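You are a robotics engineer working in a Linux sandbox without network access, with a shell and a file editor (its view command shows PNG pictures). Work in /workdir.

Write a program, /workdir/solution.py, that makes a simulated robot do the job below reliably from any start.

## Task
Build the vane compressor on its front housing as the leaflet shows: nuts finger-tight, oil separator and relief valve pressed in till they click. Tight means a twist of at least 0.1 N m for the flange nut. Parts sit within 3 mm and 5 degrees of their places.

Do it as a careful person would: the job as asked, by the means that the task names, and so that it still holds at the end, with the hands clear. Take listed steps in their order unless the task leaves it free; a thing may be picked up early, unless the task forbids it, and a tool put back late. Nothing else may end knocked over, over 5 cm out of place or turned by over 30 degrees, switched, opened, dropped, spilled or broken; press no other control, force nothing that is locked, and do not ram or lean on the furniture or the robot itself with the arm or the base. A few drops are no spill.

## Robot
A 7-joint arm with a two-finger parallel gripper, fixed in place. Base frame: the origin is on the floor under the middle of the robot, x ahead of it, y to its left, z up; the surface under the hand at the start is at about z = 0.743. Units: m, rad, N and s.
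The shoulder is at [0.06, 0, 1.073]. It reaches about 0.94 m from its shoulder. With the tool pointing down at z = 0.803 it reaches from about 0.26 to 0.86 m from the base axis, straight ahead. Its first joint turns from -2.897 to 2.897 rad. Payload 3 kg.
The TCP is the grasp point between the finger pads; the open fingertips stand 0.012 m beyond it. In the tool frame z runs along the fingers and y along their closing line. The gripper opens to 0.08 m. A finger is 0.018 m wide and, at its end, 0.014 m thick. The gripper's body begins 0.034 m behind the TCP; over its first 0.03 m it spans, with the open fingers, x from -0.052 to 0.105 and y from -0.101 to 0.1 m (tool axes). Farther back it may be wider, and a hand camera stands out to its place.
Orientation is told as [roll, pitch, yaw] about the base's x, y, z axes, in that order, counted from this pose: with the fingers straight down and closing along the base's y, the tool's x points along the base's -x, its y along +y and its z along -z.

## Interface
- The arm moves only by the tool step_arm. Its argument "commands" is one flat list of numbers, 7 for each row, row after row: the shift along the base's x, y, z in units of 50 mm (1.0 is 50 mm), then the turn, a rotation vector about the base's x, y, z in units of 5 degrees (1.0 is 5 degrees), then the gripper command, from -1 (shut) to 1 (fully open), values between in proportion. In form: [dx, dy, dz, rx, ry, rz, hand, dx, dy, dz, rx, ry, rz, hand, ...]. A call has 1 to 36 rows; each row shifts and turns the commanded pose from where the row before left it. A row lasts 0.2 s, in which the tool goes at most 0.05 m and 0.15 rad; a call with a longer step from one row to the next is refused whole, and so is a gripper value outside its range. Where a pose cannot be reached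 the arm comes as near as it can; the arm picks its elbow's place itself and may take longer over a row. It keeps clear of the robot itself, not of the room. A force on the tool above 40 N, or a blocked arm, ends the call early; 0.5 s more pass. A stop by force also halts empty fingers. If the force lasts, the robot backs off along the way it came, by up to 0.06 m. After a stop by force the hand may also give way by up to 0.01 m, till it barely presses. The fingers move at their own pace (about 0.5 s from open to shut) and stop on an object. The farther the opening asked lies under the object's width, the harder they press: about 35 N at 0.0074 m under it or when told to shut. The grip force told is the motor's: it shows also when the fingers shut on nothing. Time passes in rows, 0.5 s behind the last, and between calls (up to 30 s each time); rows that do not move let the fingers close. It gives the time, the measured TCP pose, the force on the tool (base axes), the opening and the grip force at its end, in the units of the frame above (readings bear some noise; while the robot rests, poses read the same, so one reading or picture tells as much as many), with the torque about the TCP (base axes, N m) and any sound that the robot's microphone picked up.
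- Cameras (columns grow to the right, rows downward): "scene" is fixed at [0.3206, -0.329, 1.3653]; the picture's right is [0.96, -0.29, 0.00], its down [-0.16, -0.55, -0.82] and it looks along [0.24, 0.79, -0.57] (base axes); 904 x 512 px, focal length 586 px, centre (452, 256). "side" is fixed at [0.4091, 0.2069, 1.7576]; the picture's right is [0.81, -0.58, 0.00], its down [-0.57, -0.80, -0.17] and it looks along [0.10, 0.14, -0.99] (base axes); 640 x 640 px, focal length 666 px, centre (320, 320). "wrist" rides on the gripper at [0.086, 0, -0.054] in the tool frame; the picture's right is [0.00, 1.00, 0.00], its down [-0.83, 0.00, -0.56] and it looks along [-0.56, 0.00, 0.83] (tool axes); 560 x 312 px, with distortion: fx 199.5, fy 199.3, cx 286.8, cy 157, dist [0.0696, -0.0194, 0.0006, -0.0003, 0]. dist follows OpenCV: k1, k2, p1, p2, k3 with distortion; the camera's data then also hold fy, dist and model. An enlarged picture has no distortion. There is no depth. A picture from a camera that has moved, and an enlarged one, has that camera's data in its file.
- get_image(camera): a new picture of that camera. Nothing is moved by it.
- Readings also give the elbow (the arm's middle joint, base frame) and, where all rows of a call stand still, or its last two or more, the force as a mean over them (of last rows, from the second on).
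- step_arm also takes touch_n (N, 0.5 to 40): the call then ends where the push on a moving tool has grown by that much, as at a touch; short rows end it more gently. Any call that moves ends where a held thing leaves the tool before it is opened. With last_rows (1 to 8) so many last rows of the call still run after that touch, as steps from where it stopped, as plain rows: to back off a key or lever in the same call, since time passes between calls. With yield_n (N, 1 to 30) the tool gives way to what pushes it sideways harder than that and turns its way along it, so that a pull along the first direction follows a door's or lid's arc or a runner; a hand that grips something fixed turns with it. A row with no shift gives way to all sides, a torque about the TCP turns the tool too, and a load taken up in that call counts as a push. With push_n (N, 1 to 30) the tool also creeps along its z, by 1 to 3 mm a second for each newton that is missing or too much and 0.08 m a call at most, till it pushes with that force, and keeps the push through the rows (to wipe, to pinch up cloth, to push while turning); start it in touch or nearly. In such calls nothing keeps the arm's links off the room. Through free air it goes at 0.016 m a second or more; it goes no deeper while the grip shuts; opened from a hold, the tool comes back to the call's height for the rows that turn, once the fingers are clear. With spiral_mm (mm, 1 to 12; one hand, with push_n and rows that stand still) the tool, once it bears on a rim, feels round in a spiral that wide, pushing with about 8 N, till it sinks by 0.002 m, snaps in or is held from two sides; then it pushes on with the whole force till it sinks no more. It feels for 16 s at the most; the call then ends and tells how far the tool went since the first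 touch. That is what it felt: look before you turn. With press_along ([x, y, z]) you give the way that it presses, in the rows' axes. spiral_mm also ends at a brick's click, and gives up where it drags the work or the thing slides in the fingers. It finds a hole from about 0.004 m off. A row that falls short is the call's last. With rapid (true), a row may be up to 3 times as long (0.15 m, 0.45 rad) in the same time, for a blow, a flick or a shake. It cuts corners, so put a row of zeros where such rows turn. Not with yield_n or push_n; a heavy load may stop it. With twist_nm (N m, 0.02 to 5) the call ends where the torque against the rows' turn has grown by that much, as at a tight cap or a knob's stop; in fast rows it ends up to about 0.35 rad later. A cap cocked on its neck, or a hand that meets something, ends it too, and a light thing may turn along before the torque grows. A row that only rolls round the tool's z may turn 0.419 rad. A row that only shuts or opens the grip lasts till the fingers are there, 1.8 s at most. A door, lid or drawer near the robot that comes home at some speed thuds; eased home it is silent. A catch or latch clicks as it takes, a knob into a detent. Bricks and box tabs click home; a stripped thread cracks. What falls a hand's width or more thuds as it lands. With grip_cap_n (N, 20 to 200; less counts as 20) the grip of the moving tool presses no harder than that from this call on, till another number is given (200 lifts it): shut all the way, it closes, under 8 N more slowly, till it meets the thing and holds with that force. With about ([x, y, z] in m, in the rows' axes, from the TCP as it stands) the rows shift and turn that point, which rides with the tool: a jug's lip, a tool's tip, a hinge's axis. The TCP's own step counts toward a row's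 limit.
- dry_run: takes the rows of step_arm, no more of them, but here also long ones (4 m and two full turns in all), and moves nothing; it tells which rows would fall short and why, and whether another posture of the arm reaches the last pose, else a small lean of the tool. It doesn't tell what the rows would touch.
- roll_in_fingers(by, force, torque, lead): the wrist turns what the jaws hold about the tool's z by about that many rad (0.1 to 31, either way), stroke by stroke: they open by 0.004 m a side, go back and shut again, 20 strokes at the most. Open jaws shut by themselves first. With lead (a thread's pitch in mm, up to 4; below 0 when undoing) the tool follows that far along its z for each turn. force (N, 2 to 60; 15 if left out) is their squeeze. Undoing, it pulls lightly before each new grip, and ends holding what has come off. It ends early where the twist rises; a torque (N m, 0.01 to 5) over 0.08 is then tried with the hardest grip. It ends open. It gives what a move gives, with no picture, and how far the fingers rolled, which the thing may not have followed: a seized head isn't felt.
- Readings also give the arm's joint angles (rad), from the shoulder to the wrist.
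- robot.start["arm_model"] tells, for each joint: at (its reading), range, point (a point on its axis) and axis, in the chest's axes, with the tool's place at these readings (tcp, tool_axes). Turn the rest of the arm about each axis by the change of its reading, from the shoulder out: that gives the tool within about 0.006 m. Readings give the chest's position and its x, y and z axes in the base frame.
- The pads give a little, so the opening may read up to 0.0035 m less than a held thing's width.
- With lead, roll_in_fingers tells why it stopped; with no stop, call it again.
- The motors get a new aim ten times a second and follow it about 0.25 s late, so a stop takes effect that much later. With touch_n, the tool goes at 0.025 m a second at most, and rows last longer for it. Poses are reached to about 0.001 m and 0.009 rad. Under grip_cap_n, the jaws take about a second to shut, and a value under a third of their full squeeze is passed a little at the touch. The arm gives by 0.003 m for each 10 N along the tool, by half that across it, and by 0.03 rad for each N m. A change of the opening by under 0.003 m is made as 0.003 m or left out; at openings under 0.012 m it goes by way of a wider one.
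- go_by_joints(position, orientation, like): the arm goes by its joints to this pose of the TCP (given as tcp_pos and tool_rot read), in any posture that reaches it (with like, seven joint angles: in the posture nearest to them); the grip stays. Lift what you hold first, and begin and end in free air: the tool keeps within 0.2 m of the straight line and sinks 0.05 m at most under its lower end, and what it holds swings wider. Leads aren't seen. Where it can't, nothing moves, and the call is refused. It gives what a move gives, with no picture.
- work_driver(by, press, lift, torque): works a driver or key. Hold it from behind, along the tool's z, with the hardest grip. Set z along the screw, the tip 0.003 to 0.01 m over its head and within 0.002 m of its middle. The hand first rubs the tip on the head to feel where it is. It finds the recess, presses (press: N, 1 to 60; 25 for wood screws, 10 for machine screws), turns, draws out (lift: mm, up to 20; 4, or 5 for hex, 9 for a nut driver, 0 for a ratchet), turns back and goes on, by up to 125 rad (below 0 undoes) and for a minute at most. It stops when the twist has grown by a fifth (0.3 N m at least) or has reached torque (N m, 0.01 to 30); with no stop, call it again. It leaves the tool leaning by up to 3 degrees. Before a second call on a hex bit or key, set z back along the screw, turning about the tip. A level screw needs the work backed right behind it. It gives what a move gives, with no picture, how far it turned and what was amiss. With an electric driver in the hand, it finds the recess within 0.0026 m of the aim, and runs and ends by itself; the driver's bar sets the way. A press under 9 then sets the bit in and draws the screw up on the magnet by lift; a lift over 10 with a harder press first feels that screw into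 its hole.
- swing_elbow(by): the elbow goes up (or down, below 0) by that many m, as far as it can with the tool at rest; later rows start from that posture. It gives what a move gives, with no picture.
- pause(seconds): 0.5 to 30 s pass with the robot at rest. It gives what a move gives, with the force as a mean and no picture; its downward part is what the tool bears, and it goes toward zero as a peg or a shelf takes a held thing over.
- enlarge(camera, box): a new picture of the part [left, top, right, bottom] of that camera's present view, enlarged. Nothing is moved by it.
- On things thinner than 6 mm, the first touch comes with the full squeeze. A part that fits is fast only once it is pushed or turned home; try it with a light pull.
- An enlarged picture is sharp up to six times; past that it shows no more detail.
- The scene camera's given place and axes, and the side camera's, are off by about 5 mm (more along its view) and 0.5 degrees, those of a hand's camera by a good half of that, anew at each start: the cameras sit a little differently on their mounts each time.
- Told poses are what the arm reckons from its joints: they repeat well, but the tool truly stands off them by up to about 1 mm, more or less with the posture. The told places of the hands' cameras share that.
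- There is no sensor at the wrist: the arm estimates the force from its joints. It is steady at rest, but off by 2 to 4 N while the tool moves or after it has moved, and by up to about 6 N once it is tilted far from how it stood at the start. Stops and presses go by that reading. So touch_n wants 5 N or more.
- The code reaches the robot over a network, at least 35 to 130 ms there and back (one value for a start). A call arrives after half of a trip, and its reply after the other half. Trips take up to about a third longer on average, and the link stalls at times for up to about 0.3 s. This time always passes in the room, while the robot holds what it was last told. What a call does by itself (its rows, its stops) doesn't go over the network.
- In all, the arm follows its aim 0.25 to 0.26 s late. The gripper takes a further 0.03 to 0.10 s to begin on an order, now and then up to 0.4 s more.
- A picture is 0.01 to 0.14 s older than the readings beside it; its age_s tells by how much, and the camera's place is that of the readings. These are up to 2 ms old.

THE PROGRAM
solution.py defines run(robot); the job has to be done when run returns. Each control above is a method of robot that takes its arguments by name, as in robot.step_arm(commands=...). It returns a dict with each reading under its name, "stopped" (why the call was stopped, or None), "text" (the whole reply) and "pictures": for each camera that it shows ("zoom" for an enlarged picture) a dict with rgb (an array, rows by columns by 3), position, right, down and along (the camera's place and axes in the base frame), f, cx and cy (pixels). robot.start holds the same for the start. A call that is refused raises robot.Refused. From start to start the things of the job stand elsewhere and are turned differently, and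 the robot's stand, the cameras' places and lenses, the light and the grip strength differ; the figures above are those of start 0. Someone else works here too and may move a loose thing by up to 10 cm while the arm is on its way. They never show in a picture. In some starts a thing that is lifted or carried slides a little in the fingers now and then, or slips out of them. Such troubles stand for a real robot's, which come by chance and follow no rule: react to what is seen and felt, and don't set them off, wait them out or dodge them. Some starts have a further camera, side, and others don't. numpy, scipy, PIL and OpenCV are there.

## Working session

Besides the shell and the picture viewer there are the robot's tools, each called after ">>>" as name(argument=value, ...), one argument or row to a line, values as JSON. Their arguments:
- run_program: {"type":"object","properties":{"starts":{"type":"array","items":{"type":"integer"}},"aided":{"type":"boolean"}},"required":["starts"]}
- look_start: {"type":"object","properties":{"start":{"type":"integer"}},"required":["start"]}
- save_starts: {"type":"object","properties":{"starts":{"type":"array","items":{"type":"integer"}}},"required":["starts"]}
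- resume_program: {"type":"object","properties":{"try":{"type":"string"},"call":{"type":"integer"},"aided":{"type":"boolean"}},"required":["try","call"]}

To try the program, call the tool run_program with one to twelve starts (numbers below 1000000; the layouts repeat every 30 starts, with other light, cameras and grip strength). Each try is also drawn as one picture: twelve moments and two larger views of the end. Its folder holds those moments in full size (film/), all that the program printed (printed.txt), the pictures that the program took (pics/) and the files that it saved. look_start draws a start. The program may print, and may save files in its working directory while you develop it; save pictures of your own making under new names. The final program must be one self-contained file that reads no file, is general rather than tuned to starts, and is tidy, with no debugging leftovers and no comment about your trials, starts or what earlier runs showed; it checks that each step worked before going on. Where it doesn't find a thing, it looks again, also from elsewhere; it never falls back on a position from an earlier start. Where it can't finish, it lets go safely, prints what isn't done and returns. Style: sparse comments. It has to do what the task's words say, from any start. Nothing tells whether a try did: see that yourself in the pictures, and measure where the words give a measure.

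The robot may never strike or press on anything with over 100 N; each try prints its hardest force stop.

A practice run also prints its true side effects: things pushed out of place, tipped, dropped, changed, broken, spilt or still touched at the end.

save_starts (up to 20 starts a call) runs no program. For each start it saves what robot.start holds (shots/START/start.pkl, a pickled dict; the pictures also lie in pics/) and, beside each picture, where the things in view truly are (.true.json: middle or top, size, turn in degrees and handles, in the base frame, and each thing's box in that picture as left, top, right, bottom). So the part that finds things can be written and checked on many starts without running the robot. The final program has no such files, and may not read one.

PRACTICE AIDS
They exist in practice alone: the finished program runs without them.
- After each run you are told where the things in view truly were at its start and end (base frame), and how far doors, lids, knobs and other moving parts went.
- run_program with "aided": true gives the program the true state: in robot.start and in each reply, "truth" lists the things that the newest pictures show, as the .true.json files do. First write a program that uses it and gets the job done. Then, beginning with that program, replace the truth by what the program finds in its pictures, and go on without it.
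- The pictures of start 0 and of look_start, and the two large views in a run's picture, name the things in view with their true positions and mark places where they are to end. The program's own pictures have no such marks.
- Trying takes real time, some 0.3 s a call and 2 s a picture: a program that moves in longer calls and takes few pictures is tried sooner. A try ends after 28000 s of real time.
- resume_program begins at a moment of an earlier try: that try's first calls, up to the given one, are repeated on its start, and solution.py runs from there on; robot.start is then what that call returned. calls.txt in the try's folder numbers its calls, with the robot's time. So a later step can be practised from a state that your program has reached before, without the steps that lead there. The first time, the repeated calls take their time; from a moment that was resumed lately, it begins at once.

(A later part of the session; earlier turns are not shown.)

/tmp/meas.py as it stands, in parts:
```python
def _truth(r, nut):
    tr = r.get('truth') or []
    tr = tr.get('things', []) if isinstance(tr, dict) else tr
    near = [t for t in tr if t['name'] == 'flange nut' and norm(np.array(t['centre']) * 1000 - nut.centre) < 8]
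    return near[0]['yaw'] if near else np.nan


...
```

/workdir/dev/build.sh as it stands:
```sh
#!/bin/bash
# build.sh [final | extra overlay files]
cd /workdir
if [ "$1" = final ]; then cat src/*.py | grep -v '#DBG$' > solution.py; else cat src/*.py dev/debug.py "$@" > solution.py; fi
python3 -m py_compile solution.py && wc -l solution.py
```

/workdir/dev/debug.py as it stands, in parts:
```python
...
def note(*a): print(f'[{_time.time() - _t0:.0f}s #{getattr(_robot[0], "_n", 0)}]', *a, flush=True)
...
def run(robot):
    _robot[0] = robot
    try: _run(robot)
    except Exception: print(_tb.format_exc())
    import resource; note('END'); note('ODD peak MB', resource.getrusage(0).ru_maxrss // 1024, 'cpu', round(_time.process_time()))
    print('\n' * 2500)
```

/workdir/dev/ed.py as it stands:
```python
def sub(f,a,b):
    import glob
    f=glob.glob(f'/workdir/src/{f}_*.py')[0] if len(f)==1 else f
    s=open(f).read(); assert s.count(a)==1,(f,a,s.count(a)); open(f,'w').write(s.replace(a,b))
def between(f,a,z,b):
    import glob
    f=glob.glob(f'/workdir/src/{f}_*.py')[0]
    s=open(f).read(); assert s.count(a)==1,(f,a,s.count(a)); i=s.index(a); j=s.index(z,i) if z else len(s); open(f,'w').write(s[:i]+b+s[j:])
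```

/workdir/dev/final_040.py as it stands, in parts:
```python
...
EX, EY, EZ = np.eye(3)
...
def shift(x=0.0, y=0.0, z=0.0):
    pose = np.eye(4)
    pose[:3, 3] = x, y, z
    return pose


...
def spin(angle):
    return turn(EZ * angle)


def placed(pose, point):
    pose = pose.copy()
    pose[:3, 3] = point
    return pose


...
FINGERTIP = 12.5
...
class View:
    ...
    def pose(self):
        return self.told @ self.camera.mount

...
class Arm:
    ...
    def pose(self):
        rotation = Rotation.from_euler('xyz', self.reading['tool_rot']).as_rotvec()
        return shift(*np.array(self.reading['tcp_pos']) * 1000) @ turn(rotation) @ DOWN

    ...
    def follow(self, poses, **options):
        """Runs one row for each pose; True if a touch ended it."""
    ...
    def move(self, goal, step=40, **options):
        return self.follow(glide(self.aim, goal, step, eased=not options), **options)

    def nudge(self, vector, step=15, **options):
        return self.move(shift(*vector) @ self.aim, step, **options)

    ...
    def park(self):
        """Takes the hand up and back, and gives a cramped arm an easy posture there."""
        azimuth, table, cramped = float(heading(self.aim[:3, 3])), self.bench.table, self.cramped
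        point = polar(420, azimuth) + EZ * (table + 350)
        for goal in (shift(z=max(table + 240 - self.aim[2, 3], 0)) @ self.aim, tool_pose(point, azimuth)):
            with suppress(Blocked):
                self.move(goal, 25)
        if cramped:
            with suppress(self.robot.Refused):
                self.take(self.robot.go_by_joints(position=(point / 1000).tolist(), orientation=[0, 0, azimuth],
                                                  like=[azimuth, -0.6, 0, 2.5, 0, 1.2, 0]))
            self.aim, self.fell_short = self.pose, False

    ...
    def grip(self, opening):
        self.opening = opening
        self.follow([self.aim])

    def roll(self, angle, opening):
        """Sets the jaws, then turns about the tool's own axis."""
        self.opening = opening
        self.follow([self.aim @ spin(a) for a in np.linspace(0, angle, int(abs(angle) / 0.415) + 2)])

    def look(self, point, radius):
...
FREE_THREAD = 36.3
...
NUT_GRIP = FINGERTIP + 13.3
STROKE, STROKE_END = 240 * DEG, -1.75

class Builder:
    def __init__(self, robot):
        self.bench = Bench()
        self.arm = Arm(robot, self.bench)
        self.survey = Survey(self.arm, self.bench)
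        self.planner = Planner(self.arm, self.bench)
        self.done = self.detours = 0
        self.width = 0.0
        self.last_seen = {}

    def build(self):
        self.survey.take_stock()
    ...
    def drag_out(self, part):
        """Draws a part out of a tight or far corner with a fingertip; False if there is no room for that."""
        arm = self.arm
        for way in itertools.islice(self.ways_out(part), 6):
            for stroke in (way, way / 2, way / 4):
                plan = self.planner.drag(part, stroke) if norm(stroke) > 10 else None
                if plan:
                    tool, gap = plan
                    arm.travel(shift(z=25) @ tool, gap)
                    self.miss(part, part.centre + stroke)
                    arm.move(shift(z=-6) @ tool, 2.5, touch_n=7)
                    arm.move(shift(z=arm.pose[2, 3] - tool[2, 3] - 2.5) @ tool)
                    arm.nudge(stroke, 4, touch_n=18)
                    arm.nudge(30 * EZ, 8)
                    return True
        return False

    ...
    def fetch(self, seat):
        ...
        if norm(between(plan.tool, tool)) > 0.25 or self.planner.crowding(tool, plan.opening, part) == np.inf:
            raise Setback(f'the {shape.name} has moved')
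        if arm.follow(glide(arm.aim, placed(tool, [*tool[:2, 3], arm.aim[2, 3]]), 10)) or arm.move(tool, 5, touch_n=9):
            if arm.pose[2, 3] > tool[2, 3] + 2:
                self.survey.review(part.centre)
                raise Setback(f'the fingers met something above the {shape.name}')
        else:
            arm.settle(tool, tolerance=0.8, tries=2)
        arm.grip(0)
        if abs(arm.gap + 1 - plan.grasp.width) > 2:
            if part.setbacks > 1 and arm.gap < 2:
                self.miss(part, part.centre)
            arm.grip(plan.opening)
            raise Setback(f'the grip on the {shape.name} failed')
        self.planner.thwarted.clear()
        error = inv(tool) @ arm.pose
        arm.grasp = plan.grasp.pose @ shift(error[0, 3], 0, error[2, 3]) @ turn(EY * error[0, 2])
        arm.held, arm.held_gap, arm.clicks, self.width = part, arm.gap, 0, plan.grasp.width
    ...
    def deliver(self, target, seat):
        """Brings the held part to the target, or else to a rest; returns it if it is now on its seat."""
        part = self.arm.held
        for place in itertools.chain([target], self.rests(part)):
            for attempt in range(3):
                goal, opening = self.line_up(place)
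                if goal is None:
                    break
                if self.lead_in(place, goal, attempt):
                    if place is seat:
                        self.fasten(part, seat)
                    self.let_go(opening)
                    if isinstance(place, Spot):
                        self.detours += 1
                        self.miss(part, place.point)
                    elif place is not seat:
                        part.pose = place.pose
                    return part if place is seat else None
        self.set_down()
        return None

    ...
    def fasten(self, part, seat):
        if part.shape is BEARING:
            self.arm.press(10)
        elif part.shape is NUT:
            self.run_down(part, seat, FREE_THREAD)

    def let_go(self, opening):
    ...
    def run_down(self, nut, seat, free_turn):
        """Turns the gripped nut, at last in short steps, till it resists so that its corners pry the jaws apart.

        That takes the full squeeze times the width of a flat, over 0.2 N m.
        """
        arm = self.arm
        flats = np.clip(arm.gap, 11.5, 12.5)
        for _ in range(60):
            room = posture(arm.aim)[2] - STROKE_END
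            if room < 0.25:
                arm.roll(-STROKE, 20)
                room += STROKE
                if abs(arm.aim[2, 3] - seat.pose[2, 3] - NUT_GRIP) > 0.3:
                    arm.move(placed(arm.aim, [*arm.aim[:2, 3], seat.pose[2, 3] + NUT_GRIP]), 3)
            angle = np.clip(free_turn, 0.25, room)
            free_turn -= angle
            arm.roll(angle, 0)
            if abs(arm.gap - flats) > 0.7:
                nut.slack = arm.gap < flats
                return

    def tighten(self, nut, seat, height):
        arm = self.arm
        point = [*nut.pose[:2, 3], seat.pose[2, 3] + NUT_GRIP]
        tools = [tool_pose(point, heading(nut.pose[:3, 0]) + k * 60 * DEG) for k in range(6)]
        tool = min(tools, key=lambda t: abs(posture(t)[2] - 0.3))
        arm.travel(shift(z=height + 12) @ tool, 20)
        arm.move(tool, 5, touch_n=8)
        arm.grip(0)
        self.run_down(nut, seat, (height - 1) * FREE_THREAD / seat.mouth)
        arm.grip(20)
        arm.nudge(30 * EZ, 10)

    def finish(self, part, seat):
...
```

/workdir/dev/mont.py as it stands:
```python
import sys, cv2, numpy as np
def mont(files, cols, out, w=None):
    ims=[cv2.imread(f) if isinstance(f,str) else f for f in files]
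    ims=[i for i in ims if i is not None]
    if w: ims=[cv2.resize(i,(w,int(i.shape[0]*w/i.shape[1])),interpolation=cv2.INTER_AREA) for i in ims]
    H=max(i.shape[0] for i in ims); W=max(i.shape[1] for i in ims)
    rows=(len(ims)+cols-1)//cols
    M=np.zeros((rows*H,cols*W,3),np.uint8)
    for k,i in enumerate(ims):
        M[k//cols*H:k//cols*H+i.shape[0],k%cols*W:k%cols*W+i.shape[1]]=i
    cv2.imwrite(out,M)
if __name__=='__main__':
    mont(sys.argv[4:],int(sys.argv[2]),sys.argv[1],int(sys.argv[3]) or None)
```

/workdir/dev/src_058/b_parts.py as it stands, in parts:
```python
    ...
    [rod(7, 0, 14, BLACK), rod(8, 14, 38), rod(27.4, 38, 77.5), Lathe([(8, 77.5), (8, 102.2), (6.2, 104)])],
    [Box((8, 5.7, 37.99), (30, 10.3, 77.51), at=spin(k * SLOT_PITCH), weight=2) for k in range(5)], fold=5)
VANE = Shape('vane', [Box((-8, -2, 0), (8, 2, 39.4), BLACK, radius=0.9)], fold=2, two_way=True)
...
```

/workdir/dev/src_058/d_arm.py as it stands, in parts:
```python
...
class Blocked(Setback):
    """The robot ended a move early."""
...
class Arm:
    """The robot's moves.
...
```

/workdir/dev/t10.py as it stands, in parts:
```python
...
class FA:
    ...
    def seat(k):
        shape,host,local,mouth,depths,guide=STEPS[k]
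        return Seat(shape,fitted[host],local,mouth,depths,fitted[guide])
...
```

View /tmp/m2.png

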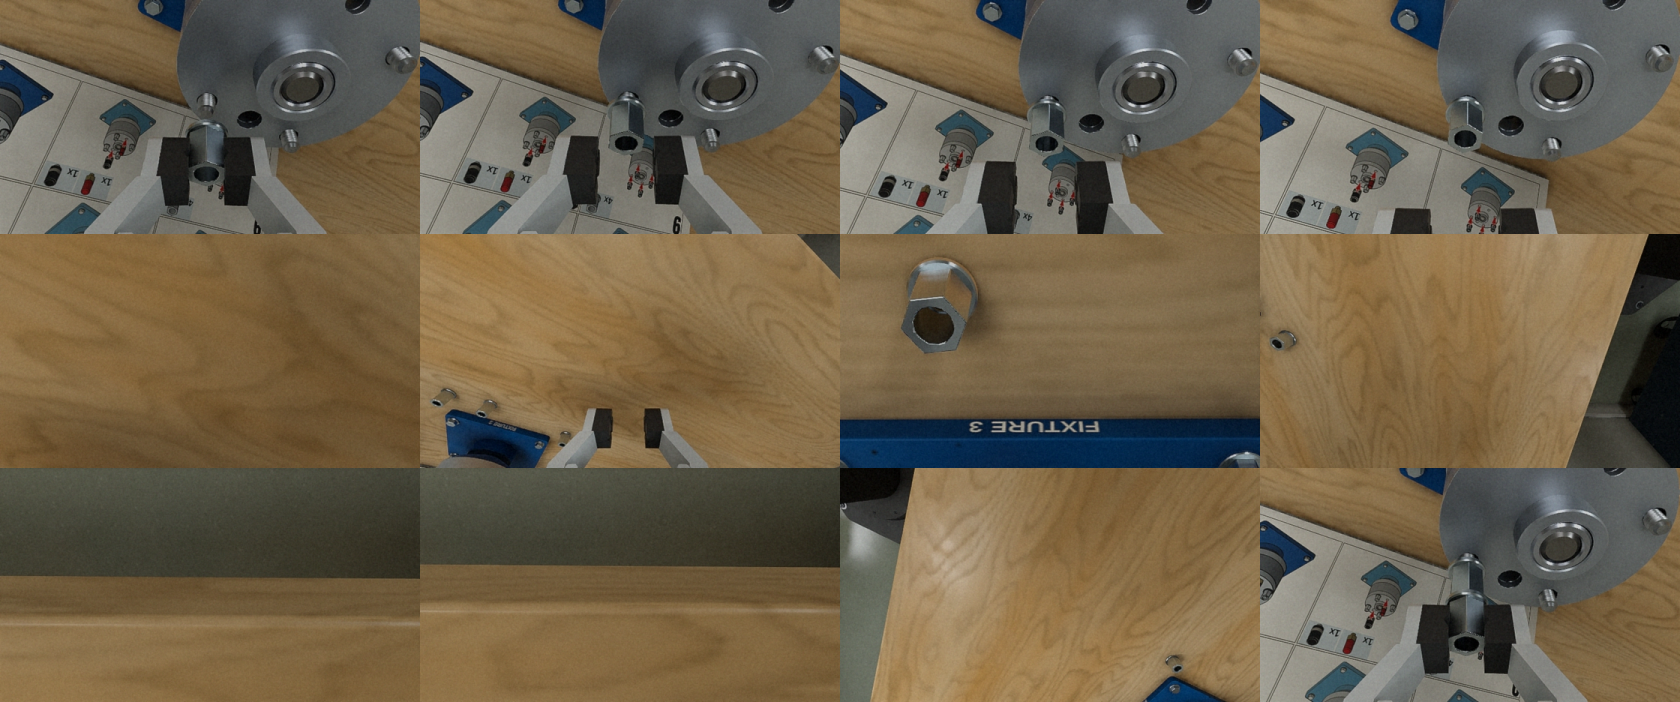

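```bash
cd /workdir; grep -n "STUD_TOP =\|^STUDS\|^FINGER\b\|^FINGER =\|^PLATE =\|^NUT =" -A3 src/b_parts.py | cut -c1-190 | head -30; for r in runs/03[0-4]_*; do echo -n "${r#runs/}: "; grep -h " turned " $r/printed.txt | awk '{print $NF}' | sort -n | awk '{a[NR]=$1} END{printf "%s..%s..%s; ", a[1], a[int(NR/2)], a[NR]}'; done; cat > solution.py <<'EOF'
import numpy as np, cv2
def run(robot):
    def p(tag, r): print(tag, r['tcp_pos'], r['tool_rot'], r['ft_force'], r['finger_gap'], r['stopped'])
    p('start', robot.start)
    r = robot.get_image(camera='scene')
    for t in r['truth']:
        if t['name'] in ('end plate', 'flange nut') and t['centre'][2] > 0.8: print(t['name'], t['centre'], t['foot_top_z'])
    c = r['pictures']['scene']; d = np.array(robot.start['tcp_pos']) - [0, 0, 0.012] - c['position']
    u, v = c['cx'] + c['f'] * (d @ c['right']) / (d @ c['along']), c['cy'] + c['f'] * (d @ c['down']) / (d @ c['along'])
    def pics():
        robot.enlarge(camera='scene', box=[int(u - 70), int(v - 40), int(u + 70), int(v + 40)])
        robot.enlarge(camera='wrist', box=[177, 150, 397, 272])
    pics()
    p('opened', robot.step_arm(commands=[0, 0, 0, 0, 0, 0, -0.5]))
    pics()
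EOF
```

```text
6:STUDS = [polar(41, a * DEG) for a in (55, 125, 220, 320)]
7-FACE_HEIGHT = 62.0
8:STUD_TOP = 61.4
9-
10-
11-def line_edge(a, b, step, radius=0.0, weight=1.0):
--
231:PLATE = Shape(
232-    'end plate', [rod(50, 0, 14), rod(18, 14, 25.5)],
233-    [rod(12.25, 10, 25.51), rod(9, -0.01, 10.01, weight=0), rod(5.8, -0.01, 14.01, where=SEPARATOR_PORT),
234-     rod(4.25, -0.01, 14.01, where=VALVE_PORT)] + [rod(4.5, -0.01, 14.01, where=p) for p in STUDS])
235:NUT = Shape(
236-    'flange nut', [Lathe([(8, 0), (8.48, 0.5), (8.48, 2), (8, 2.5)]), Hexagon(12.85, 2.5, 18)],
237-    [rod(4.4, -0.01, 18.01)], fold=6)
238-VALVE = Shape(
--
255:FINGER = Shape('finger', [
256-    Box((-8.8, 0, -5.5), (8.8, 14.2, FINGERTIP)), Box((-10.5, 4, -36), (10.5, 26, -23)),
257-    Box((-10, -7, -21), (10, 0, 0), at=shift(0, 14.2, -5.5) @ turn(EX * 34 * DEG))])
258-HAND = Shape('hand', [
030_start31: ....; 030_start32: 12.8..13.2..13.7; 030_start33: ....; 030_start34: 12.5..13.3..14.0; 031_start35: 12.3..12.6..13.7; 031_start36: 12.9..13.3..14.4; 031_start37: 12.8..13.2..13.7; 031_start38: 12.3..13.3..13.8; 032_start36: ....; 032_start39: 12.3..12.9..13.4; 032_start40: 12.5..12.9..13.7; 032_start41: 12.3..13.1..13.5; 033_start36: ....; 034_start42: 12.7..12.9..13.8; 034_start43: 12.5..12.8..13.3; 034_start44: 12.7..13.1..13.7; 034_start66: 12.7..13.2..14.0; 
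```

>>> resume_program(
  try="058_start1089",
  call=511,
  aided=true,
)

```text
start 1089: the program ran to its end; ended at 838 s after 6 calls; force stops 0; side effects: none; picture: runs/059_start1089/film.png
truly, at the start (base frame, m): needle bearing middle [0.419, 0.677, 0.747], turned 134.0 degrees; needle bearing middle [0.558, 0.678, 0.747], turned 43.0 degrees; oval cylinder middle [0.407, 0.385, 0.759], turned 64.0 degrees; slotted rotor middle [0.597, 0.517, 0.791], turned 70.0 degrees; vane middle [0.561, 0.404, 0.764], turned 44.0 degrees; vane middle [0.579, 0.386, 0.764], turned 44.0 degrees; vane middle [0.597, 0.367, 0.764], turned 44.0 degrees; vane middle [0.615, 0.348, 0.764], turned 44.0 degrees; vane middle [0.633, 0.329, 0.764], turned 44.0 degrees; valve sleeve middle [0.612, 0.22, 0.759], turned 145.0 degrees; valve sleeve middle [0.684, 0.565, 0.759], turned 6.0 degrees; end plate middle [0.413, 0.803, 0.752], turned 158.0 degrees; flange nut middle [0.403, 0.578, 0.748], turned -60.0 degrees; flange nut middle [0.411, 0.511, 0.748], turned -61.0 degrees; flange nut middle [0.469, 0.486, 0.748], turned -38.0 degrees; flange nut middle [0.506, 0.455, 0.748], turned 13.0 degrees
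truly, at the end (base frame, m): needle bearing middle [0.524, 0.574, 0.794], turned 73.0 degrees; needle bearing middle [0.524, 0.574, 0.86], turned -5.0 degrees; oval cylinder middle [0.524, 0.574, 0.821], turned -44.0 degrees; slotted rotor middle [0.524, 0.574, 0.815], turned 100.0 degrees; vane middle [0.535, 0.589, 0.821], turned 28.0 degrees; vane middle [0.542, 0.569, 0.821], turned -44.0 degrees; vane middle [0.524, 0.556, 0.821], turned -116.0 degrees; vane middle [0.507, 0.568, 0.821], turned 173.0 degrees; vane middle [0.513, 0.589, 0.821], turned 101.0 degrees; valve sleeve middle [0.552, 0.602, 0.821], turned 120.0 degrees; valve sleeve middle [0.496, 0.546, 0.821], turned 109.0 degrees; end plate middle [0.524, 0.574, 0.854], turned -44.0 degrees; flange nut middle [0.403, 0.578, 0.748], turned -60.0 degrees; flange nut middle [0.565, 0.582, 0.871], turned -52.0 degrees; flange nut middle [0.469, 0.486, 0.748], turned -38.0 degrees; flange nut middle [0.506, 0.455, 0.748], turned 13.0 degrees
start [0.5649, 0.5809, 0.8787] [0.0, 0.004, -0.903] [-2.1, -2.1, 1.6] 0.0125 None
end plate [0.524, 0.574, 0.854] [0.841, 0.867]
flange nut [0.565, 0.582, 0.871] [0.862, 0.88]
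opened [0.5649, 0.5822, 0.8796] [0.0, 0.004, -0.896] [0.0, 1.0, 1.5] 0.0204 None
```

```bash
cd /workdir/dev; cp final_058.py ../solution.py; PYTHONPATH=.:$PYTHONPATH python3 mont.py /tmp/m2.png 2 640 $(ls ../runs/059_start1089/pics/*zoom*.png | tail -4); grep -h -B12 -A3 -m1 " turned " ../runs/034_start66/printed.txt | grep -v "^ *<" | cut -c1-170
```

```text
[755s #385] checkpoint 12 [-0.44, 0.4, 0.394, 2.019, -0.216, 0.763, -0.461]
[755s #385] ===== flange nut 12 646.7
[755s #385] plan 1.29 Seat True part (-15.3,-104.4,-62.0) yaw 83.6 tilt 0.0 grasp (0.0,0.0,19.5) yaw 0.0 tilt 0.0 27.5 lean 0 strain 0
[758s #387]   recheck 0.74 [-0.31  0.04 -0.  ] -1.5
[760s #390]   settled 0 [ 0.17 -0.22 -0.41] [ 0.35  0.08 -0.19]
[761s #391]   gripped 12.4 41.0 [ 0.1  1.8 -0.3]
[769s #394]   in hand 0.59 [ 0.   -0.28 -0.15]
[769s #394]   drift end plate [0.58 0.97 0.56] [-0.12 -0.13 -0.  ] 0.1 yaw 16
[773s #397]   settled 2 [ 0.4   0.01 -0.35] [ 0.15  0.56 -0.52]
[775s #398]   led in -0.0 of 1.5 False [-3.1  1.3  3.9] [0.2  0.01]
[851s #419]   turned -0.2 12.0 [-2.3  0.4  0.4] 0.06 14.0
[853s #420]   turned -0.5 12.0 [-2.5 -1.3 -1. ] 0.13 13.9
[854s #421]   turned -0.8 12.0 [-5.2 -2.6 -0.1] 0.17 13.9
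[856s #422]   turned -1.0 12.0 [-3.7 -2.4  0. ] 0.06 13.8
```

View /tmp/m2.png

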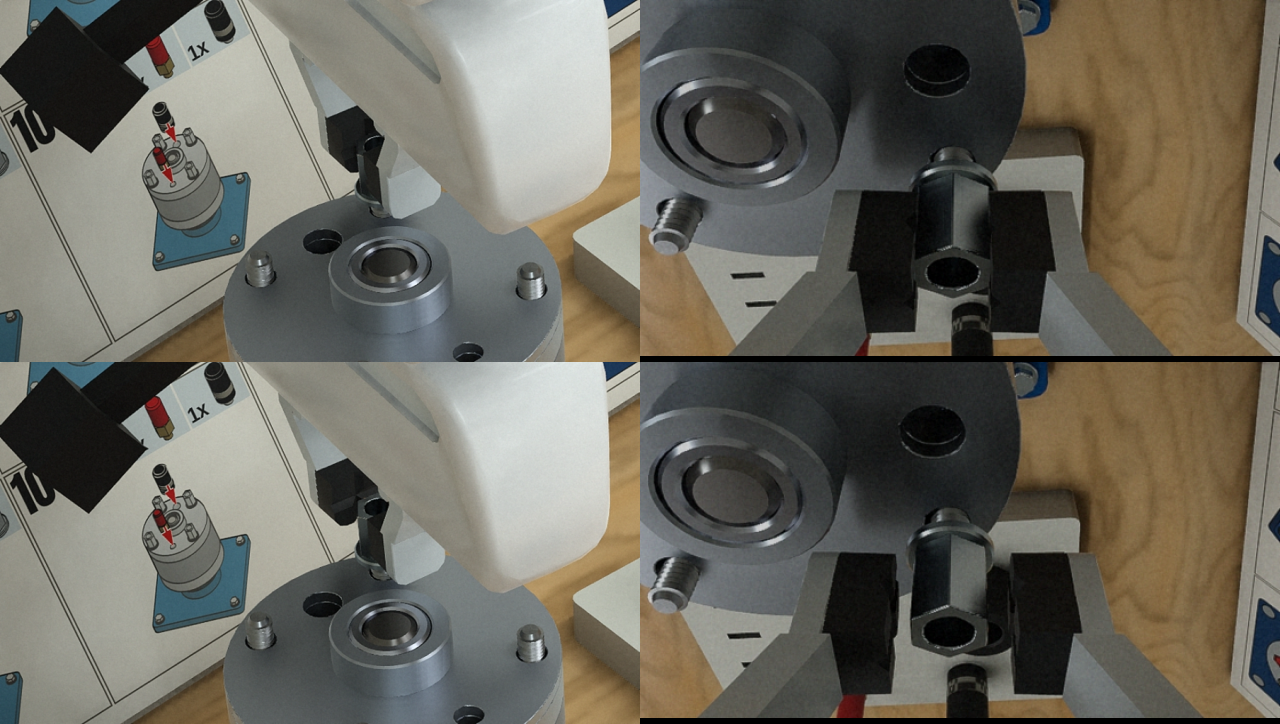

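```bash
cd /workdir/dev; cat > /tmp/e1.py <<'EOF'
from ed import *
sub('d', '''    def roll(self, angle, opening):
        """Sets the jaws, then turns about the tool's own axis."""
        self.opening = opening
        self.follow([self.aim @ spin(a) for a in np.linspace(0, angle, int(abs(angle) / 0.415) + 2)])
''', '''    def roll(self, angle, opening, rise=0.0):
        """Sets the jaws, rises, then turns about the tool's own axis."""
        self.opening = opening
        turned = [shift(z=rise) @ self.aim @ spin(a) for a in np.linspace(0, angle, int(abs(angle) / 0.415) + 2)]
        self.follow([self.aim] + turned if rise else turned)
''')
sub('h', '''                    if place is seat:
                        self.fasten(part, seat)
''', '''                    if place is seat:
                        with suppress(Blocked):
                            self.fasten(part, seat)
''')
sub('h', '''                arm.roll(-STROKE, 20)
                room += STROKE
                if abs(arm.aim[2, 3] - seat.pose[2, 3] - NUT_GRIP) > 0.3:
                    arm.move(placed(arm.aim, [*arm.aim[:2, 3], seat.pose[2, 3] + NUT_GRIP]), 3)
''', '''                note('  stroke end', round(free_turn, 1), round(arm.pose[2, 3] - seat.pose[2, 3] - FINGERTIP, 1), round(arm.aim[2, 3] - seat.pose[2, 3] - FINGERTIP, 1))  #DBG
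                give = arm.pose[2, 3] - arm.aim[2, 3]
                if give > 1:
                    arm.nudge(give * EZ)
                arm.roll(-STROKE, 20, turning_height(seat, free_turn) - arm.aim[2, 3])
                room += STROKE
''')
sub('h', '''        arm = self.arm
        point = [*nut.pose[:2, 3], seat.pose[2, 3] + NUT_GRIP]
''', '''        arm, free_turn = self.arm, (height - 1) * FREE_THREAD / seat.mouth
        point = [*nut.pose[:2, 3], turning_height(seat, free_turn)]
''')
sub('h', '''        arm.move(tool, 5, touch_n=8)
        arm.grip(0)
        self.run_down(nut, seat, (height - 1) * FREE_THREAD / seat.mouth)
        arm.grip(20)
        arm.nudge(30 * EZ, 10)
''', '''        with suppress(Blocked):
            arm.move(tool, 5, touch_n=8)
            arm.grip(0)
            self.run_down(nut, seat, free_turn)
        self.let_go(20)
''')
sub('h', '''

class Builder:
''', '''

def turning_height(seat, free_turn):
    """A nut is turned by its top end, so that the open fingers pass over the plate's boss."""
    return seat.pose[2, 3] + NUT_GRIP + np.clip(free_turn * seat.mouth / FREE_THREAD, 0, 2.5)


class Builder:
''')
sub('h', '''        arm.grip(0)
        note('  gripped',''', '''        with suppress(Blocked):
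            arm.grip(0)
        note('  gripped',''')
EOF
PYTHONPATH=.:$PYTHONPATH python3 /tmp/e1.py; diff ../runs/045_start29/solution.py final_040.py | grep '^<' | grep -v DBG | tail -42 | cut -c1-260
```

```text
<     tr = tr.get('things', []) if isinstance(tr, dict) else tr
<     near = [t for t in tr if t['name'] == 'flange nut' and norm(np.array(t['centre']) * 1000 - nut.centre) < 8]
<     return near[0]['yaw'] if near else np.nan
< 
< 
< def run(robot):
<     b = Builder(robot)
<     b.build()
<     arm = b.arm
<     nuts = [t for t in b.bench.things if t.shape is NUT and not t.loose]
<     log = []
<     for i, nut in enumerate(nuts):
<         try:
<             point = [*nut.pose[:2, 3], nut.pose[2, 3] + NUT_GRIP]
<             tools = [tool_pose(point, heading(nut.pose[:3, 0]) + k * 60 * DEG) for k in range(6)]
<             tools = [t for t in tools if strain(t) < 0.9 and strain(t @ spin(-0.6)) < 0.9]
<             tool = min(tools, key=lambda t: sum(min(b.planner.crowding(t @ spin(a), 18, nut), 99) for a in (0.15, -0.2, -0.55))
<                        + 0.1 * abs(posture(t)[2] - 0.3))
<             arm.travel(shift(z=45) @ tool, 18)
<             before = _truth(robot.get_image(camera='wrist'), nut)
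<             arm.move(tool, 5, touch_n=8)
<             arm.settle(tool)
<             for cycle in range(7):
<                 y = _truth(arm.reading, nut)
<                 if np.isnan(y):
<                     y = _truth(robot.get_image(camera='wrist'), nut)
<                 off = (heading(arm.aim[:3, 0]) - y * DEG + 30 * DEG) % (60 * DEG) - 30 * DEG
<                 arm.roll(off, 18)
<                 arm.grip(0)
<                 arm.roll(-36 * DEG, 0)
<                 for k in range(24):
<                     goal = arm.aim @ spin(2 * DEG)
<                     arm.follow([goal] * 2)
<                     q = arm.reading
<                     log.append((i, cycle, k, before, heading(-arm.pose[:3, 0]) / DEG, _truth(q, nut), q['moment'][2], arm.gap, q['grasp_force']))
<                 arm.grip(18)
<             arm.nudge(45 * EZ, 10)
<         except Exception as e:
<             print('measure', repr(e))
<             b.let_go(18)
<     np.save('curve.npy', np.array(log))
<     b.withdraw()
```

```bash
cd /workdir/dev; python3 - <<'EOF'
s=open('../runs/045_start29/solution.py').read()
m=s[s.index('def _truth('):].replace('range(7)','range(5)')
inj='''
STEPS = STEPS[:16]
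_roll, _cnt = Arm.roll, [0, 0]
def _faulty(a, angle, opening, rise=0.0):
    if angle == -STROKE:
        _cnt[0] += 1
        if _cnt[0] == 12:
            a.grip(20); a.wary = True; a.aim = a.pose; note('ODD injected stop, open jaws'); raise Blocked('injected')
    elif not a.held and _cnt[0] == 15 and not _cnt[1]:
        _cnt[1] = 1; _roll(a, 1.0, 0); a.wary = True; a.aim = a.pose; note('ODD injected stop, shut jaws'); raise Blocked('injected')
    _roll(a, angle, opening, rise)
Arm.roll = _faulty
'''
open('/tmp/ov5.py','w').write(inj+m+"    print('\\n' * 2500)\n")
EOF
./build.sh /tmp/ov5.py; ls /tmp/*.py; cat /tmp/pl*.py | head -60
```

```text
2401 solution.py
/tmp/e.py
/tmp/e1.py
/tmp/e2.py
/tmp/e3.py
/tmp/e4.py
/tmp/e5.py
/tmp/e6.py
/tmp/ex.py
/tmp/far.py
/tmp/final_036.py
/tmp/final_037.py
/tmp/final_040.py
/tmp/final_keep.py
/tmp/meas.py
/tmp/ov.py
/tmp/ov2.py
/tmp/ov3.py
/tmp/ov4.py
/tmp/ov5.py
/tmp/pl.py
/tmp/pl2.py
/tmp/t.py
import numpy as np, sys, cv2
L=np.load(sys.argv[1]); print(L.shape)
np.set_printoptions(precision=3,suppress=True,linewidth=200)
for i in np.unique(L[:,0]):
    M=L[L[:,0]==i]
    print('nut',i)
    for k in np.unique(M[:,2]):
        m=M[M[:,2]==k]
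        print(int(k), 'tool %.1f nut %.1f Mz %.3f +- %.3f gap %.2f grip %.1f'%(m[:,4].mean(), np.nanmean(m[:,5]), m[:,6].mean(), m[:,6].std()/len(m)**.5, m[:,7].mean(), m[:,8].mean()))
import numpy as np, sys
for run in sys.argv[1:]:
    L=np.load(f'/workdir/runs/{run}/curve.npy')
    print(run,'grip %.0f'%L[:,8].mean())
    for i in np.unique(L[:,0]):
        M=L[L[:,0]==i]; M=M[~np.isnan(M[:,5])]
        a=(M[:,5]-M[0,3]+180)%360-180   # degrees before the angle at which the build left it
        base=M[a>20,6].mean()
        bins=[(20,16),(16,13),(13,10),(10,7),(7,4),(4,1.5),(1.5,-4)]
        print(' nut',int(i),'left at',M[0,3],' '.join('%g..%g: %.2f'%(h,l,M[(a<=h)&(a>l),6].mean()-base) for h,l in bins))
```

>>> run_program(
  starts=[1089,931],
  aided=true,
)

```text
start 1089: the program ran to its end; ended at 1855 s after 1338 calls; force stops 0; side effects: none; picture: runs/060_start1089/film.png
truly, at the start (base frame, m): needle bearing middle [0.419, 0.677, 0.747], turned 134.0 degrees; needle bearing middle [0.558, 0.678, 0.747], turned 43.0 degrees; oval cylinder middle [0.407, 0.385, 0.759], turned 64.0 degrees; slotted rotor middle [0.597, 0.517, 0.791], turned 70.0 degrees; vane middle [0.561, 0.404, 0.764], turned 44.0 degrees; vane middle [0.579, 0.386, 0.764], turned 44.0 degrees; vane middle [0.597, 0.367, 0.764], turned 44.0 degrees; vane middle [0.615, 0.348, 0.764], turned 44.0 degrees; vane middle [0.633, 0.329, 0.764], turned 44.0 degrees; valve sleeve middle [0.612, 0.22, 0.759], turned 145.0 degrees; valve sleeve middle [0.684, 0.565, 0.759], turned 6.0 degrees; end plate middle [0.413, 0.803, 0.752], turned 158.0 degrees; flange nut middle [0.403, 0.578, 0.748], turned -60.0 degrees; flange nut middle [0.411, 0.511, 0.748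], turned -61.0 degrees; flange nut middle [0.469, 0.486, 0.748], turned -38.0 degrees; flange nut middle [0.506, 0.455, 0.748], turned 13.0 degrees
truly, at the end (base frame, m): needle bearing middle [0.525, 0.574, 0.794], turned 80.0 degrees; needle bearing middle [0.525, 0.575, 0.86], turned 3.0 degrees; oval cylinder middle [0.524, 0.574, 0.821], turned -44.0 degrees; slotted rotor middle [0.525, 0.575, 0.815], turned 102.0 degrees; vane middle [0.535, 0.589, 0.821], turned 31.0 degrees; vane middle [0.542, 0.57, 0.821], turned -42.0 degrees; vane middle [0.525, 0.556, 0.821], turned -113.0 degrees; vane middle [0.507, 0.568, 0.821], turned 175.0 degrees; vane middle [0.513, 0.588, 0.821], turned 102.0 degrees; valve sleeve middle [0.553, 0.603, 0.821], turned 119.0 degrees; valve sleeve middle [0.497, 0.546, 0.821], turned 110.0 degrees; end plate middle [0.524, 0.575, 0.854], turned -44.0 degrees; flange nut middle [0.483, 0.577, 0.864], turned -2.0 degrees; flange nut middle [0.528, 0.533, 0.864], turned -63.0 degrees; flange nut middle [0.565, 0.582, 0.864], turned -5.0 degrees; flange nut middle [0.531, 0.615, 0.864], turned -4.0 degrees

start 931: the program ran to its end; ended at 1688 s after 1246 calls; force stops 2, the hardest at 40 N; side effects: none; picture: runs/060_start931/film.png
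truly, at the start (base frame, m): needle bearing middle [0.83, 0.036, 0.74], turned 88.0 degrees; needle bearing middle [0.543, 0.042, 0.74], turned -103.0 degrees; oval cylinder middle [0.603, 0.139, 0.752], turned 85.0 degrees; slotted rotor middle [0.365, -0.196, 0.784], turned 38.0 degrees; vane middle [0.487, -0.318, 0.757], turned -12.0 degrees; vane middle [0.481, -0.343, 0.757], turned -12.0 degrees; vane middle [0.476, -0.369, 0.757], turned -12.0 degrees; vane middle [0.47, -0.394, 0.757], turned -12.0 degrees; vane middle [0.465, -0.42, 0.757], turned -12.0 degrees; valve sleeve middle [0.561, -0.489, 0.752], turned -2.0 degrees; valve sleeve middle [0.588, 0.012, 0.752], turned 16.0 degrees; end plate middle [0.729, -0.027, 0.745], turned -106.0 degrees; flange nut middle [0.584, -0.058, 0.741], turned -146.0 degrees; flange nut middle [0.492, -0.098, 0.741], turned -97.0 degrees; flange nut middle [0.471, -0.152, 0.741], turned -126.0 degrees; flange nut middle [0.478, -0.2, 0.741], turned -64.0 degrees
truly, at the end (base frame, m): needle bearing middle [0.61, -0.185, 0.786], turned 93.0 degrees; needle bearing middle [0.61, -0.186, 0.852], turned -104.0 degrees; oval cylinder middle [0.61, -0.185, 0.814], turned -102.0 degrees; slotted rotor middle [0.61, -0.186, 0.808], turned 41.0 degrees; vane middle [0.628, -0.187, 0.814], turned -31.0 degrees; vane middle [0.614, -0.203, 0.814], turned -102.0 degrees; vane middle [0.594, -0.195, 0.814], turned -173.0 degrees; vane middle [0.617, -0.169, 0.814], turned 42.0 degrees; vane middle [0.596, -0.174, 0.814], turned 113.0 degrees; valve sleeve middle [0.572, -0.177, 0.814], turned -4.0 degrees; valve sleeve middle [0.649, -0.193, 0.814], turned 106.0 degrees; end plate middle [0.61, -0.185, 0.847], turned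 -102.0 degrees; flange nut middle [0.638, -0.215, 0.857], turned -54.0 degrees; flange nut middle [0.59, -0.149, 0.857], turned -54.0 degrees; flange nut middle [0.647, -0.169, 0.857], turned -117.0 degrees; flange nut middle [0.577, -0.21, 0.857], turned -55.0 degrees
```

```bash
cd /workdir; python3 /tmp/pl2.py 060_start1089 060_start931 2>/dev/null; for r in 060_start1089 060_start931; do echo == $r; grep -v "^ *<" runs/$r/printed.txt | grep -E "ODD|^[A-Za-z]" | cut -c1-150; grep "stroke end" runs/$r/printed.txt | awk '{printf "%s:%s/%s ", $5,$6,$7}'; echo; done; grep -v "^ *<" runs/060_start931/printed.txt | grep -B5 -A6 "ODD FORCE" | cut -c1-170
```

```text
060_start1089 grip 42
 nut 0 left at -6.0 20..16: 0.07 16..13: 0.16 13..10: 0.22 10..7: 0.25 7..4: 0.29 4..1.5: 0.33 1.5..-4: 0.36
 nut 1 left at -2.0 20..16: 0.06 16..13: 0.08 13..10: 0.15 10..7: 0.23 7..4: 0.27 4..1.5: 0.35 1.5..-4: 0.30
 nut 2 left at -5.0 20..16: 0.07 16..13: 0.12 13..10: 0.18 10..7: 0.23 7..4: 0.29 4..1.5: 0.30 1.5..-4: 0.33
 nut 3 left at -62.0 20..16: 0.03 16..13: 0.11 13..10: 0.20 10..7: 0.22 7..4: 0.25 4..1.5: 0.28 1.5..-4: 0.33
060_start931 grip 38
 nut 0 left at -51.0 20..16: -0.01 16..13: -0.04 13..10: 0.04 10..7: 0.09 7..4: 0.19 4..1.5: 0.26 1.5..-4: 0.22
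 nut 1 left at -51.0 20..16: -0.00 16..13: -0.04 13..10: 0.01 10..7: 0.08 7..4: 0.09 4..1.5: 0.17 1.5..-4: 0.24
 nut 2 left at -111.0 20..16: -0.02 16..13: -0.00 13..10: -0.04 10..7: -0.01 7..4: 0.01 4..1.5: 0.11 1.5..-4: 0.15
 nut 3 left at -51.0 20..16: 0.01 16..13: 0.02 13..10: 0.08 10..7: 0.04 7..4: 0.14 4..1.5: 0.13 1.5..-4: 0.23
== 060_start1089
the needle bearing lay where the fingers cannot take it
[1086s #0] ODD injected stop, open jaws
[1117s #0] ODD injected stop, shut jaws
34.1:14.0/14.3 29.9:14.8/15.8 25.7:14.6/15.8 21.5:15.3/15.8 17.3:14.8/15.8 13.1:14.9/15.8 9.0:15.6/15.8 4.8:14.6/15.1 0.6:13.1/14.3 34.2:14.4/14.8 30.0:15.0/15.8 25.8:14.8/15.8 21.0:14.5/15.8 16.8:14.0/15.8 12.6:14.2/15.8 7.5:14.3/15.3 3.3:13.2/14.8 -0.8:12.9/14.0 -5.0:12.2/13.3 34.1:14.0/11.9 30.0:14.9/15.8 25.8:15.8/15.8 21.6:15.6/15.8 17.4:15.2/15.8 13.2:15.2/15.8 9.0:15.6/15.8 4.8:14.6/15.1 0.6:13.6/14.3 34.1:14.9/15.3 29.9:15.2/15.8 25.7:14.7/15.8 21.5:15.2/15.8 17.3:14.8/15.8 13.1:15.1/15.8 8.9:14.8/15.8 4.8:13.8/15.1 0.6:13.2/14.3 
== 060_start931
[70s #0] ODD unwinding [-1.815, 0.831, 2.363, 2.566, -0.569, 1.29, 0.553]
[276s #0] ODD FORCE stopped in row 6: the force on the tool passed its limit at 40 N (the readings a
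stopped in row 6: the force on the tool passed its limit at 40 N (the readings are from after the stop); the commanded pose is now the measured one
the valve sleeve slipped out of the fingers
[963s #0] ODD injected stop, open jaws
[996s #0] ODD injected stop, shut jaws
[1218s #0] ODD FORCE stopped in row 3: the force on the tool passed its limit at 40 N (the readings a
stopped in row 3: the force on the tool passed its limit at 40 N (the readings are from after the stop); the commanded pose is now the measured one
33.9:13.9/14.4 29.7:14.9/15.8 25.5:14.8/15.8 21.3:15.4/15.8 17.1:15.9/15.8 12.9:15.1/15.8 8.7:15.0/15.8 4.6:14.5/15.1 0.4:13.5/14.2 34.0:14.0/11.8 29.8:15.1/15.8 25.6:15.0/15.8 18.5:14.6/15.8 14.3:13.7/15.8 10.1:13.9/15.8 8.4:14.6/15.5 4.2:13.9/15.0 0.1:12.8/14.2 -3.9:11.8/13.3 34.0:14.1/12.0 29.8:15.2/15.8 25.6:14.6/15.8 21.4:14.7/15.8 17.2:14.7/15.8 13.0:14.8/15.8 8.8:15.1/15.8 4.6:14.2/15.1 0.4:13.6/14.2 33.9:15.0/13.1 29.7:15.1/15.8 25.5:14.8/15.8 21.3:15.3/15.8 17.1:15.0/15.8 12.9:15.1/15.8 8.7:14.9/15.8 4.5:14.1/15.1 0.3:13.5/14.2 
[252s #0]   settled 0 [-0.25 -0.18 -0.75] [0.06 0.29 0.18]
[253s #0]   gripped 4.0 37.4 [-2.2 -0.6  0.2]
[264s #0]   drift slotted rotor [0.73 0.85 0.87] [ 0.63 -0.13  0.  ] -0.1 yaw 42
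[267s #0]   settled 0 [-0.4   0.04 -0.65] [-0.55  0.31  0.02]
[271s #0]   led in 16.3 of 15.0 False [-0.9  0.  -0.2] [-0.3  -0.16]
[276s #0] ODD FORCE stopped in row 6: the force on the tool passed its limit at 40 N (the readings a
stopped in row 6: the force on the tool passed its limit at 40 N (the readings are from after the stop); the commanded pose is now the measured one
[282s #0]   pressed to 0.4
[286s #0]   drift slotted rotor [0.72 0.88 0.95] [ 0.77 -0.19  0.  ] 0.1 yaw -12
[286s #0]   gauge [0.61 0.91 0.42] (-0.4,-0.3,0.0) yaw -0.5 tilt 0.0
[286s #0]      raised []
[286s #0]   gauged 0.61 0.0
--
[1207s #0]   settled 0 [ 0.09  0.29 -0.31] [0.01 0.2  0.21]
[1208s #0]   gripped 12.4 37.7 [-1.2  0.1 -0.8]
[1214s #0]   in hand 0.63 [ 0.    0.11 -0.04]
[1214s #0]   drift end plate [0.63 0.98 0.46] [ 0.08 -0.49 -0.  ] 0.6 yaw 18
[1217s #0]   settled 0 [ 0.28 -0.51 -0.14] [ 0.25 -0.13  0.44]
[1218s #0] ODD FORCE stopped in row 3: the force on the tool passed its limit at 40 N (the readings a
stopped in row 3: the force on the tool passed its limit at 40 N (the readings are from after the stop); the commanded pose is now the measured one
[1226s #0]   in hand 0.62 [-0.   -0.41 -1.17]
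[1226s #0]   grasp now 0.62(-0.0,-0.4,-1.2)0.0deg
[1226s #0]   drift end plate [0.65 0.98 0.48] [ 0.19 -0.46 -0.  ] 0.5 yaw 18
[1229s #0]   settled 1 [ 0.35 -0.48 -0.42] [0.48 0.15 0.34]
[1231s #0]   led in -0.2 of 1.5 False [-2.2  1.   3.5] [0.25 0.32]
```

```bash
cd /workdir; for r in 060_start931 060_start1089; do echo == $r; grep -v "^ *<" runs/$r/printed.txt | awk '/===== flange/{f=1} f' | grep -E "turned|gauged|TRUTH|=====" | awk '/turned/{printf "%s:%s:%s ", $4,$5,$NF; next} /gauged/{printf "| g%s\n", $5; next} /TRUTH/{next} {print}'; done; grep -v "^ *<" runs/060_start931/printed.txt | grep "TRUTH flange" | cut -c1-110 | tail -7
```

```text
== 060_start931
[809s #0] ===== flange nut 12 645.2
-0.2:12.2:13.2 -0.5:12.2:13.2 -0.8:12.2:13.1 -1.0:12.2:13.1 -1.2:12.2:13.0 -1.5:12.2:13.1 -1.8:13.0:13.1 -2.0:13.7:13.1 | g0.0
[925s #0] ===== flange nut 13 741.2
| g5.2
| g3.2
-0.2:12.4:12.4 -0.4:12.4:12.4 -0.7:12.4:12.3 -0.9:12.4:12.3 -1.2:12.4:12.3 -1.4:12.4:12.4 -1.7:12.4:12.4 -1.9:12.4:12.3 -2.2:12.4:12.3 -2.4:12.4:12.3 -2.7:12.4:12.2 -2.9:12.4:11.9 -3.2:12.4:11.9 -3.4:12.4:11.9 -3.7:12.4:11.8 -3.9:12.4:11.8 -4.2:12.2:12.6 -4.4:12.2:12.6 -4.7:12.2:12.5 -4.9:12.2:12.5 -5.2:12.4:12.7 -5.4:13.7:12.7 | g0.0
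[1095s #0] ===== flange nut 14 872.4
-0.2:12.2:13.1 -0.5:12.2:13.1 -0.8:12.2:13.0 -1.0:12.2:13.0 -1.2:12.2:12.9 -1.5:12.2:12.9 -1.8:12.8:12.8 -2.0:13.7:12.8 | g0.0
[1202s #0] ===== flange nut 15 961.1
-0.2:12.2:13.4 -0.5:12.2:13.4 -0.8:12.2:13.3 -1.0:12.2:13.3 -1.2:12.2:13.2 -1.5:12.2:13.2 -1.8:13.0:13.4 -2.0:13.7:13.4 | g0.0
| g0.0
-5.2:13.2:13.0 | g0.0
| g0.0
-5.2:13.2:13.1 | g0.0
| g0.0
-5.2:13.2:13.1 | g0.0
| g0.0
-5.2:13.2:13.5 | g0.0
== 060_start1089
[928s #0] ===== flange nut 12 793.3
-0.2:12.0:12.9 -0.5:12.0:12.8 -0.8:12.0:12.9 -1.0:12.0:12.9 -1.2:12.0:12.5 -1.5:12.0:12.5 -1.8:12.3:12.5 -2.0:13.4:12.9 | g0.0
[1049s #0] ===== flange nut 13 886.3
| g5.7
| g3.0
-0.2:12.0:13.0 -0.5:12.0:13.0 -0.8:12.0:12.9 -1.0:12.0:12.6 -1.2:12.0:12.6 -1.5:12.0:12.6 -1.8:12.0:12.7 -2.0:12.0:12.6 -2.2:12.0:12.6 -2.5:12.0:12.5 -2.8:12.0:12.5 -3.0:12.0:12.4 -3.2:12.0:12.4 -3.5:12.0:12.4 -3.8:12.0:12.4 -4.0:12.0:12.2 -4.2:12.0:12.2 -4.5:12.0:12.1 -4.8:12.0:12.2 -5.0:12.0:12.2 -5.2:12.0:12.4 -5.5:12.0:12.3 -5.8:12.0:12.4 -6.0:12.0:12.3 -6.2:12.0:12.3 -6.5:12.5:12.6 -6.8:13.6:12.6 | g0.0
[1217s #0] ===== flange nut 14 1023.0
-0.2:12.0:13.2 -0.5:12.0:13.2 -0.8:12.0:13.1 -1.0:12.0:13.1 -1.2:12.0:13.2 -1.5:12.0:13.2 -1.8:12.2:13.2 -2.0:13.2:13.2 | g0.0
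[1332s #0] ===== flange nut 15 1117.9
-0.2:12.0:13.4 -0.5:12.0:13.4 -0.8:12.0:13.3 -1.0:12.0:13.3 -1.2:12.0:13.2 -1.5:12.0:13.2 -1.8:12.2:13.2 -2.0:13.3:13.2 | g0.0
| g0.0
-5.2:12.5:13.5 -5.4:13.4:13.5 | g0.0
| g0.0
-5.2:13.0:13.3 | g0.0
| g0.0
-5.2:13.2:13.1 | g0.0
| g0.0
-5.2:13.2:12.9 | g0.0
[1202s #0]   TRUTH flange nut [23.2 34.  63.5] 51.0 0 [54.49 72.49]
[1202s #0]   TRUTH flange nut [-31.4 -26.7  63.5] 52.0 0 [54.49 72.49]
[1202s #0]   TRUTH flange nut [-23.7  33.2  63.5] -9.0 0 [54.49 72.49]
[1397s #0]   TRUTH flange nut [23.2 34.  63.5] 51.0 0 [54.49 72.49]
[1397s #0]   TRUTH flange nut [-31.4 -26.7  63.5] 51.0 0 [54.49 72.49]
[1397s #0]   TRUTH flange nut [-23.7  33.2  63.5] -9.0 0 [54.49 72.49]
[1397s #0]   TRUTH flange nut [ 31.  -26.7  63.5] 51.0 0 [54.49 72.49]
```

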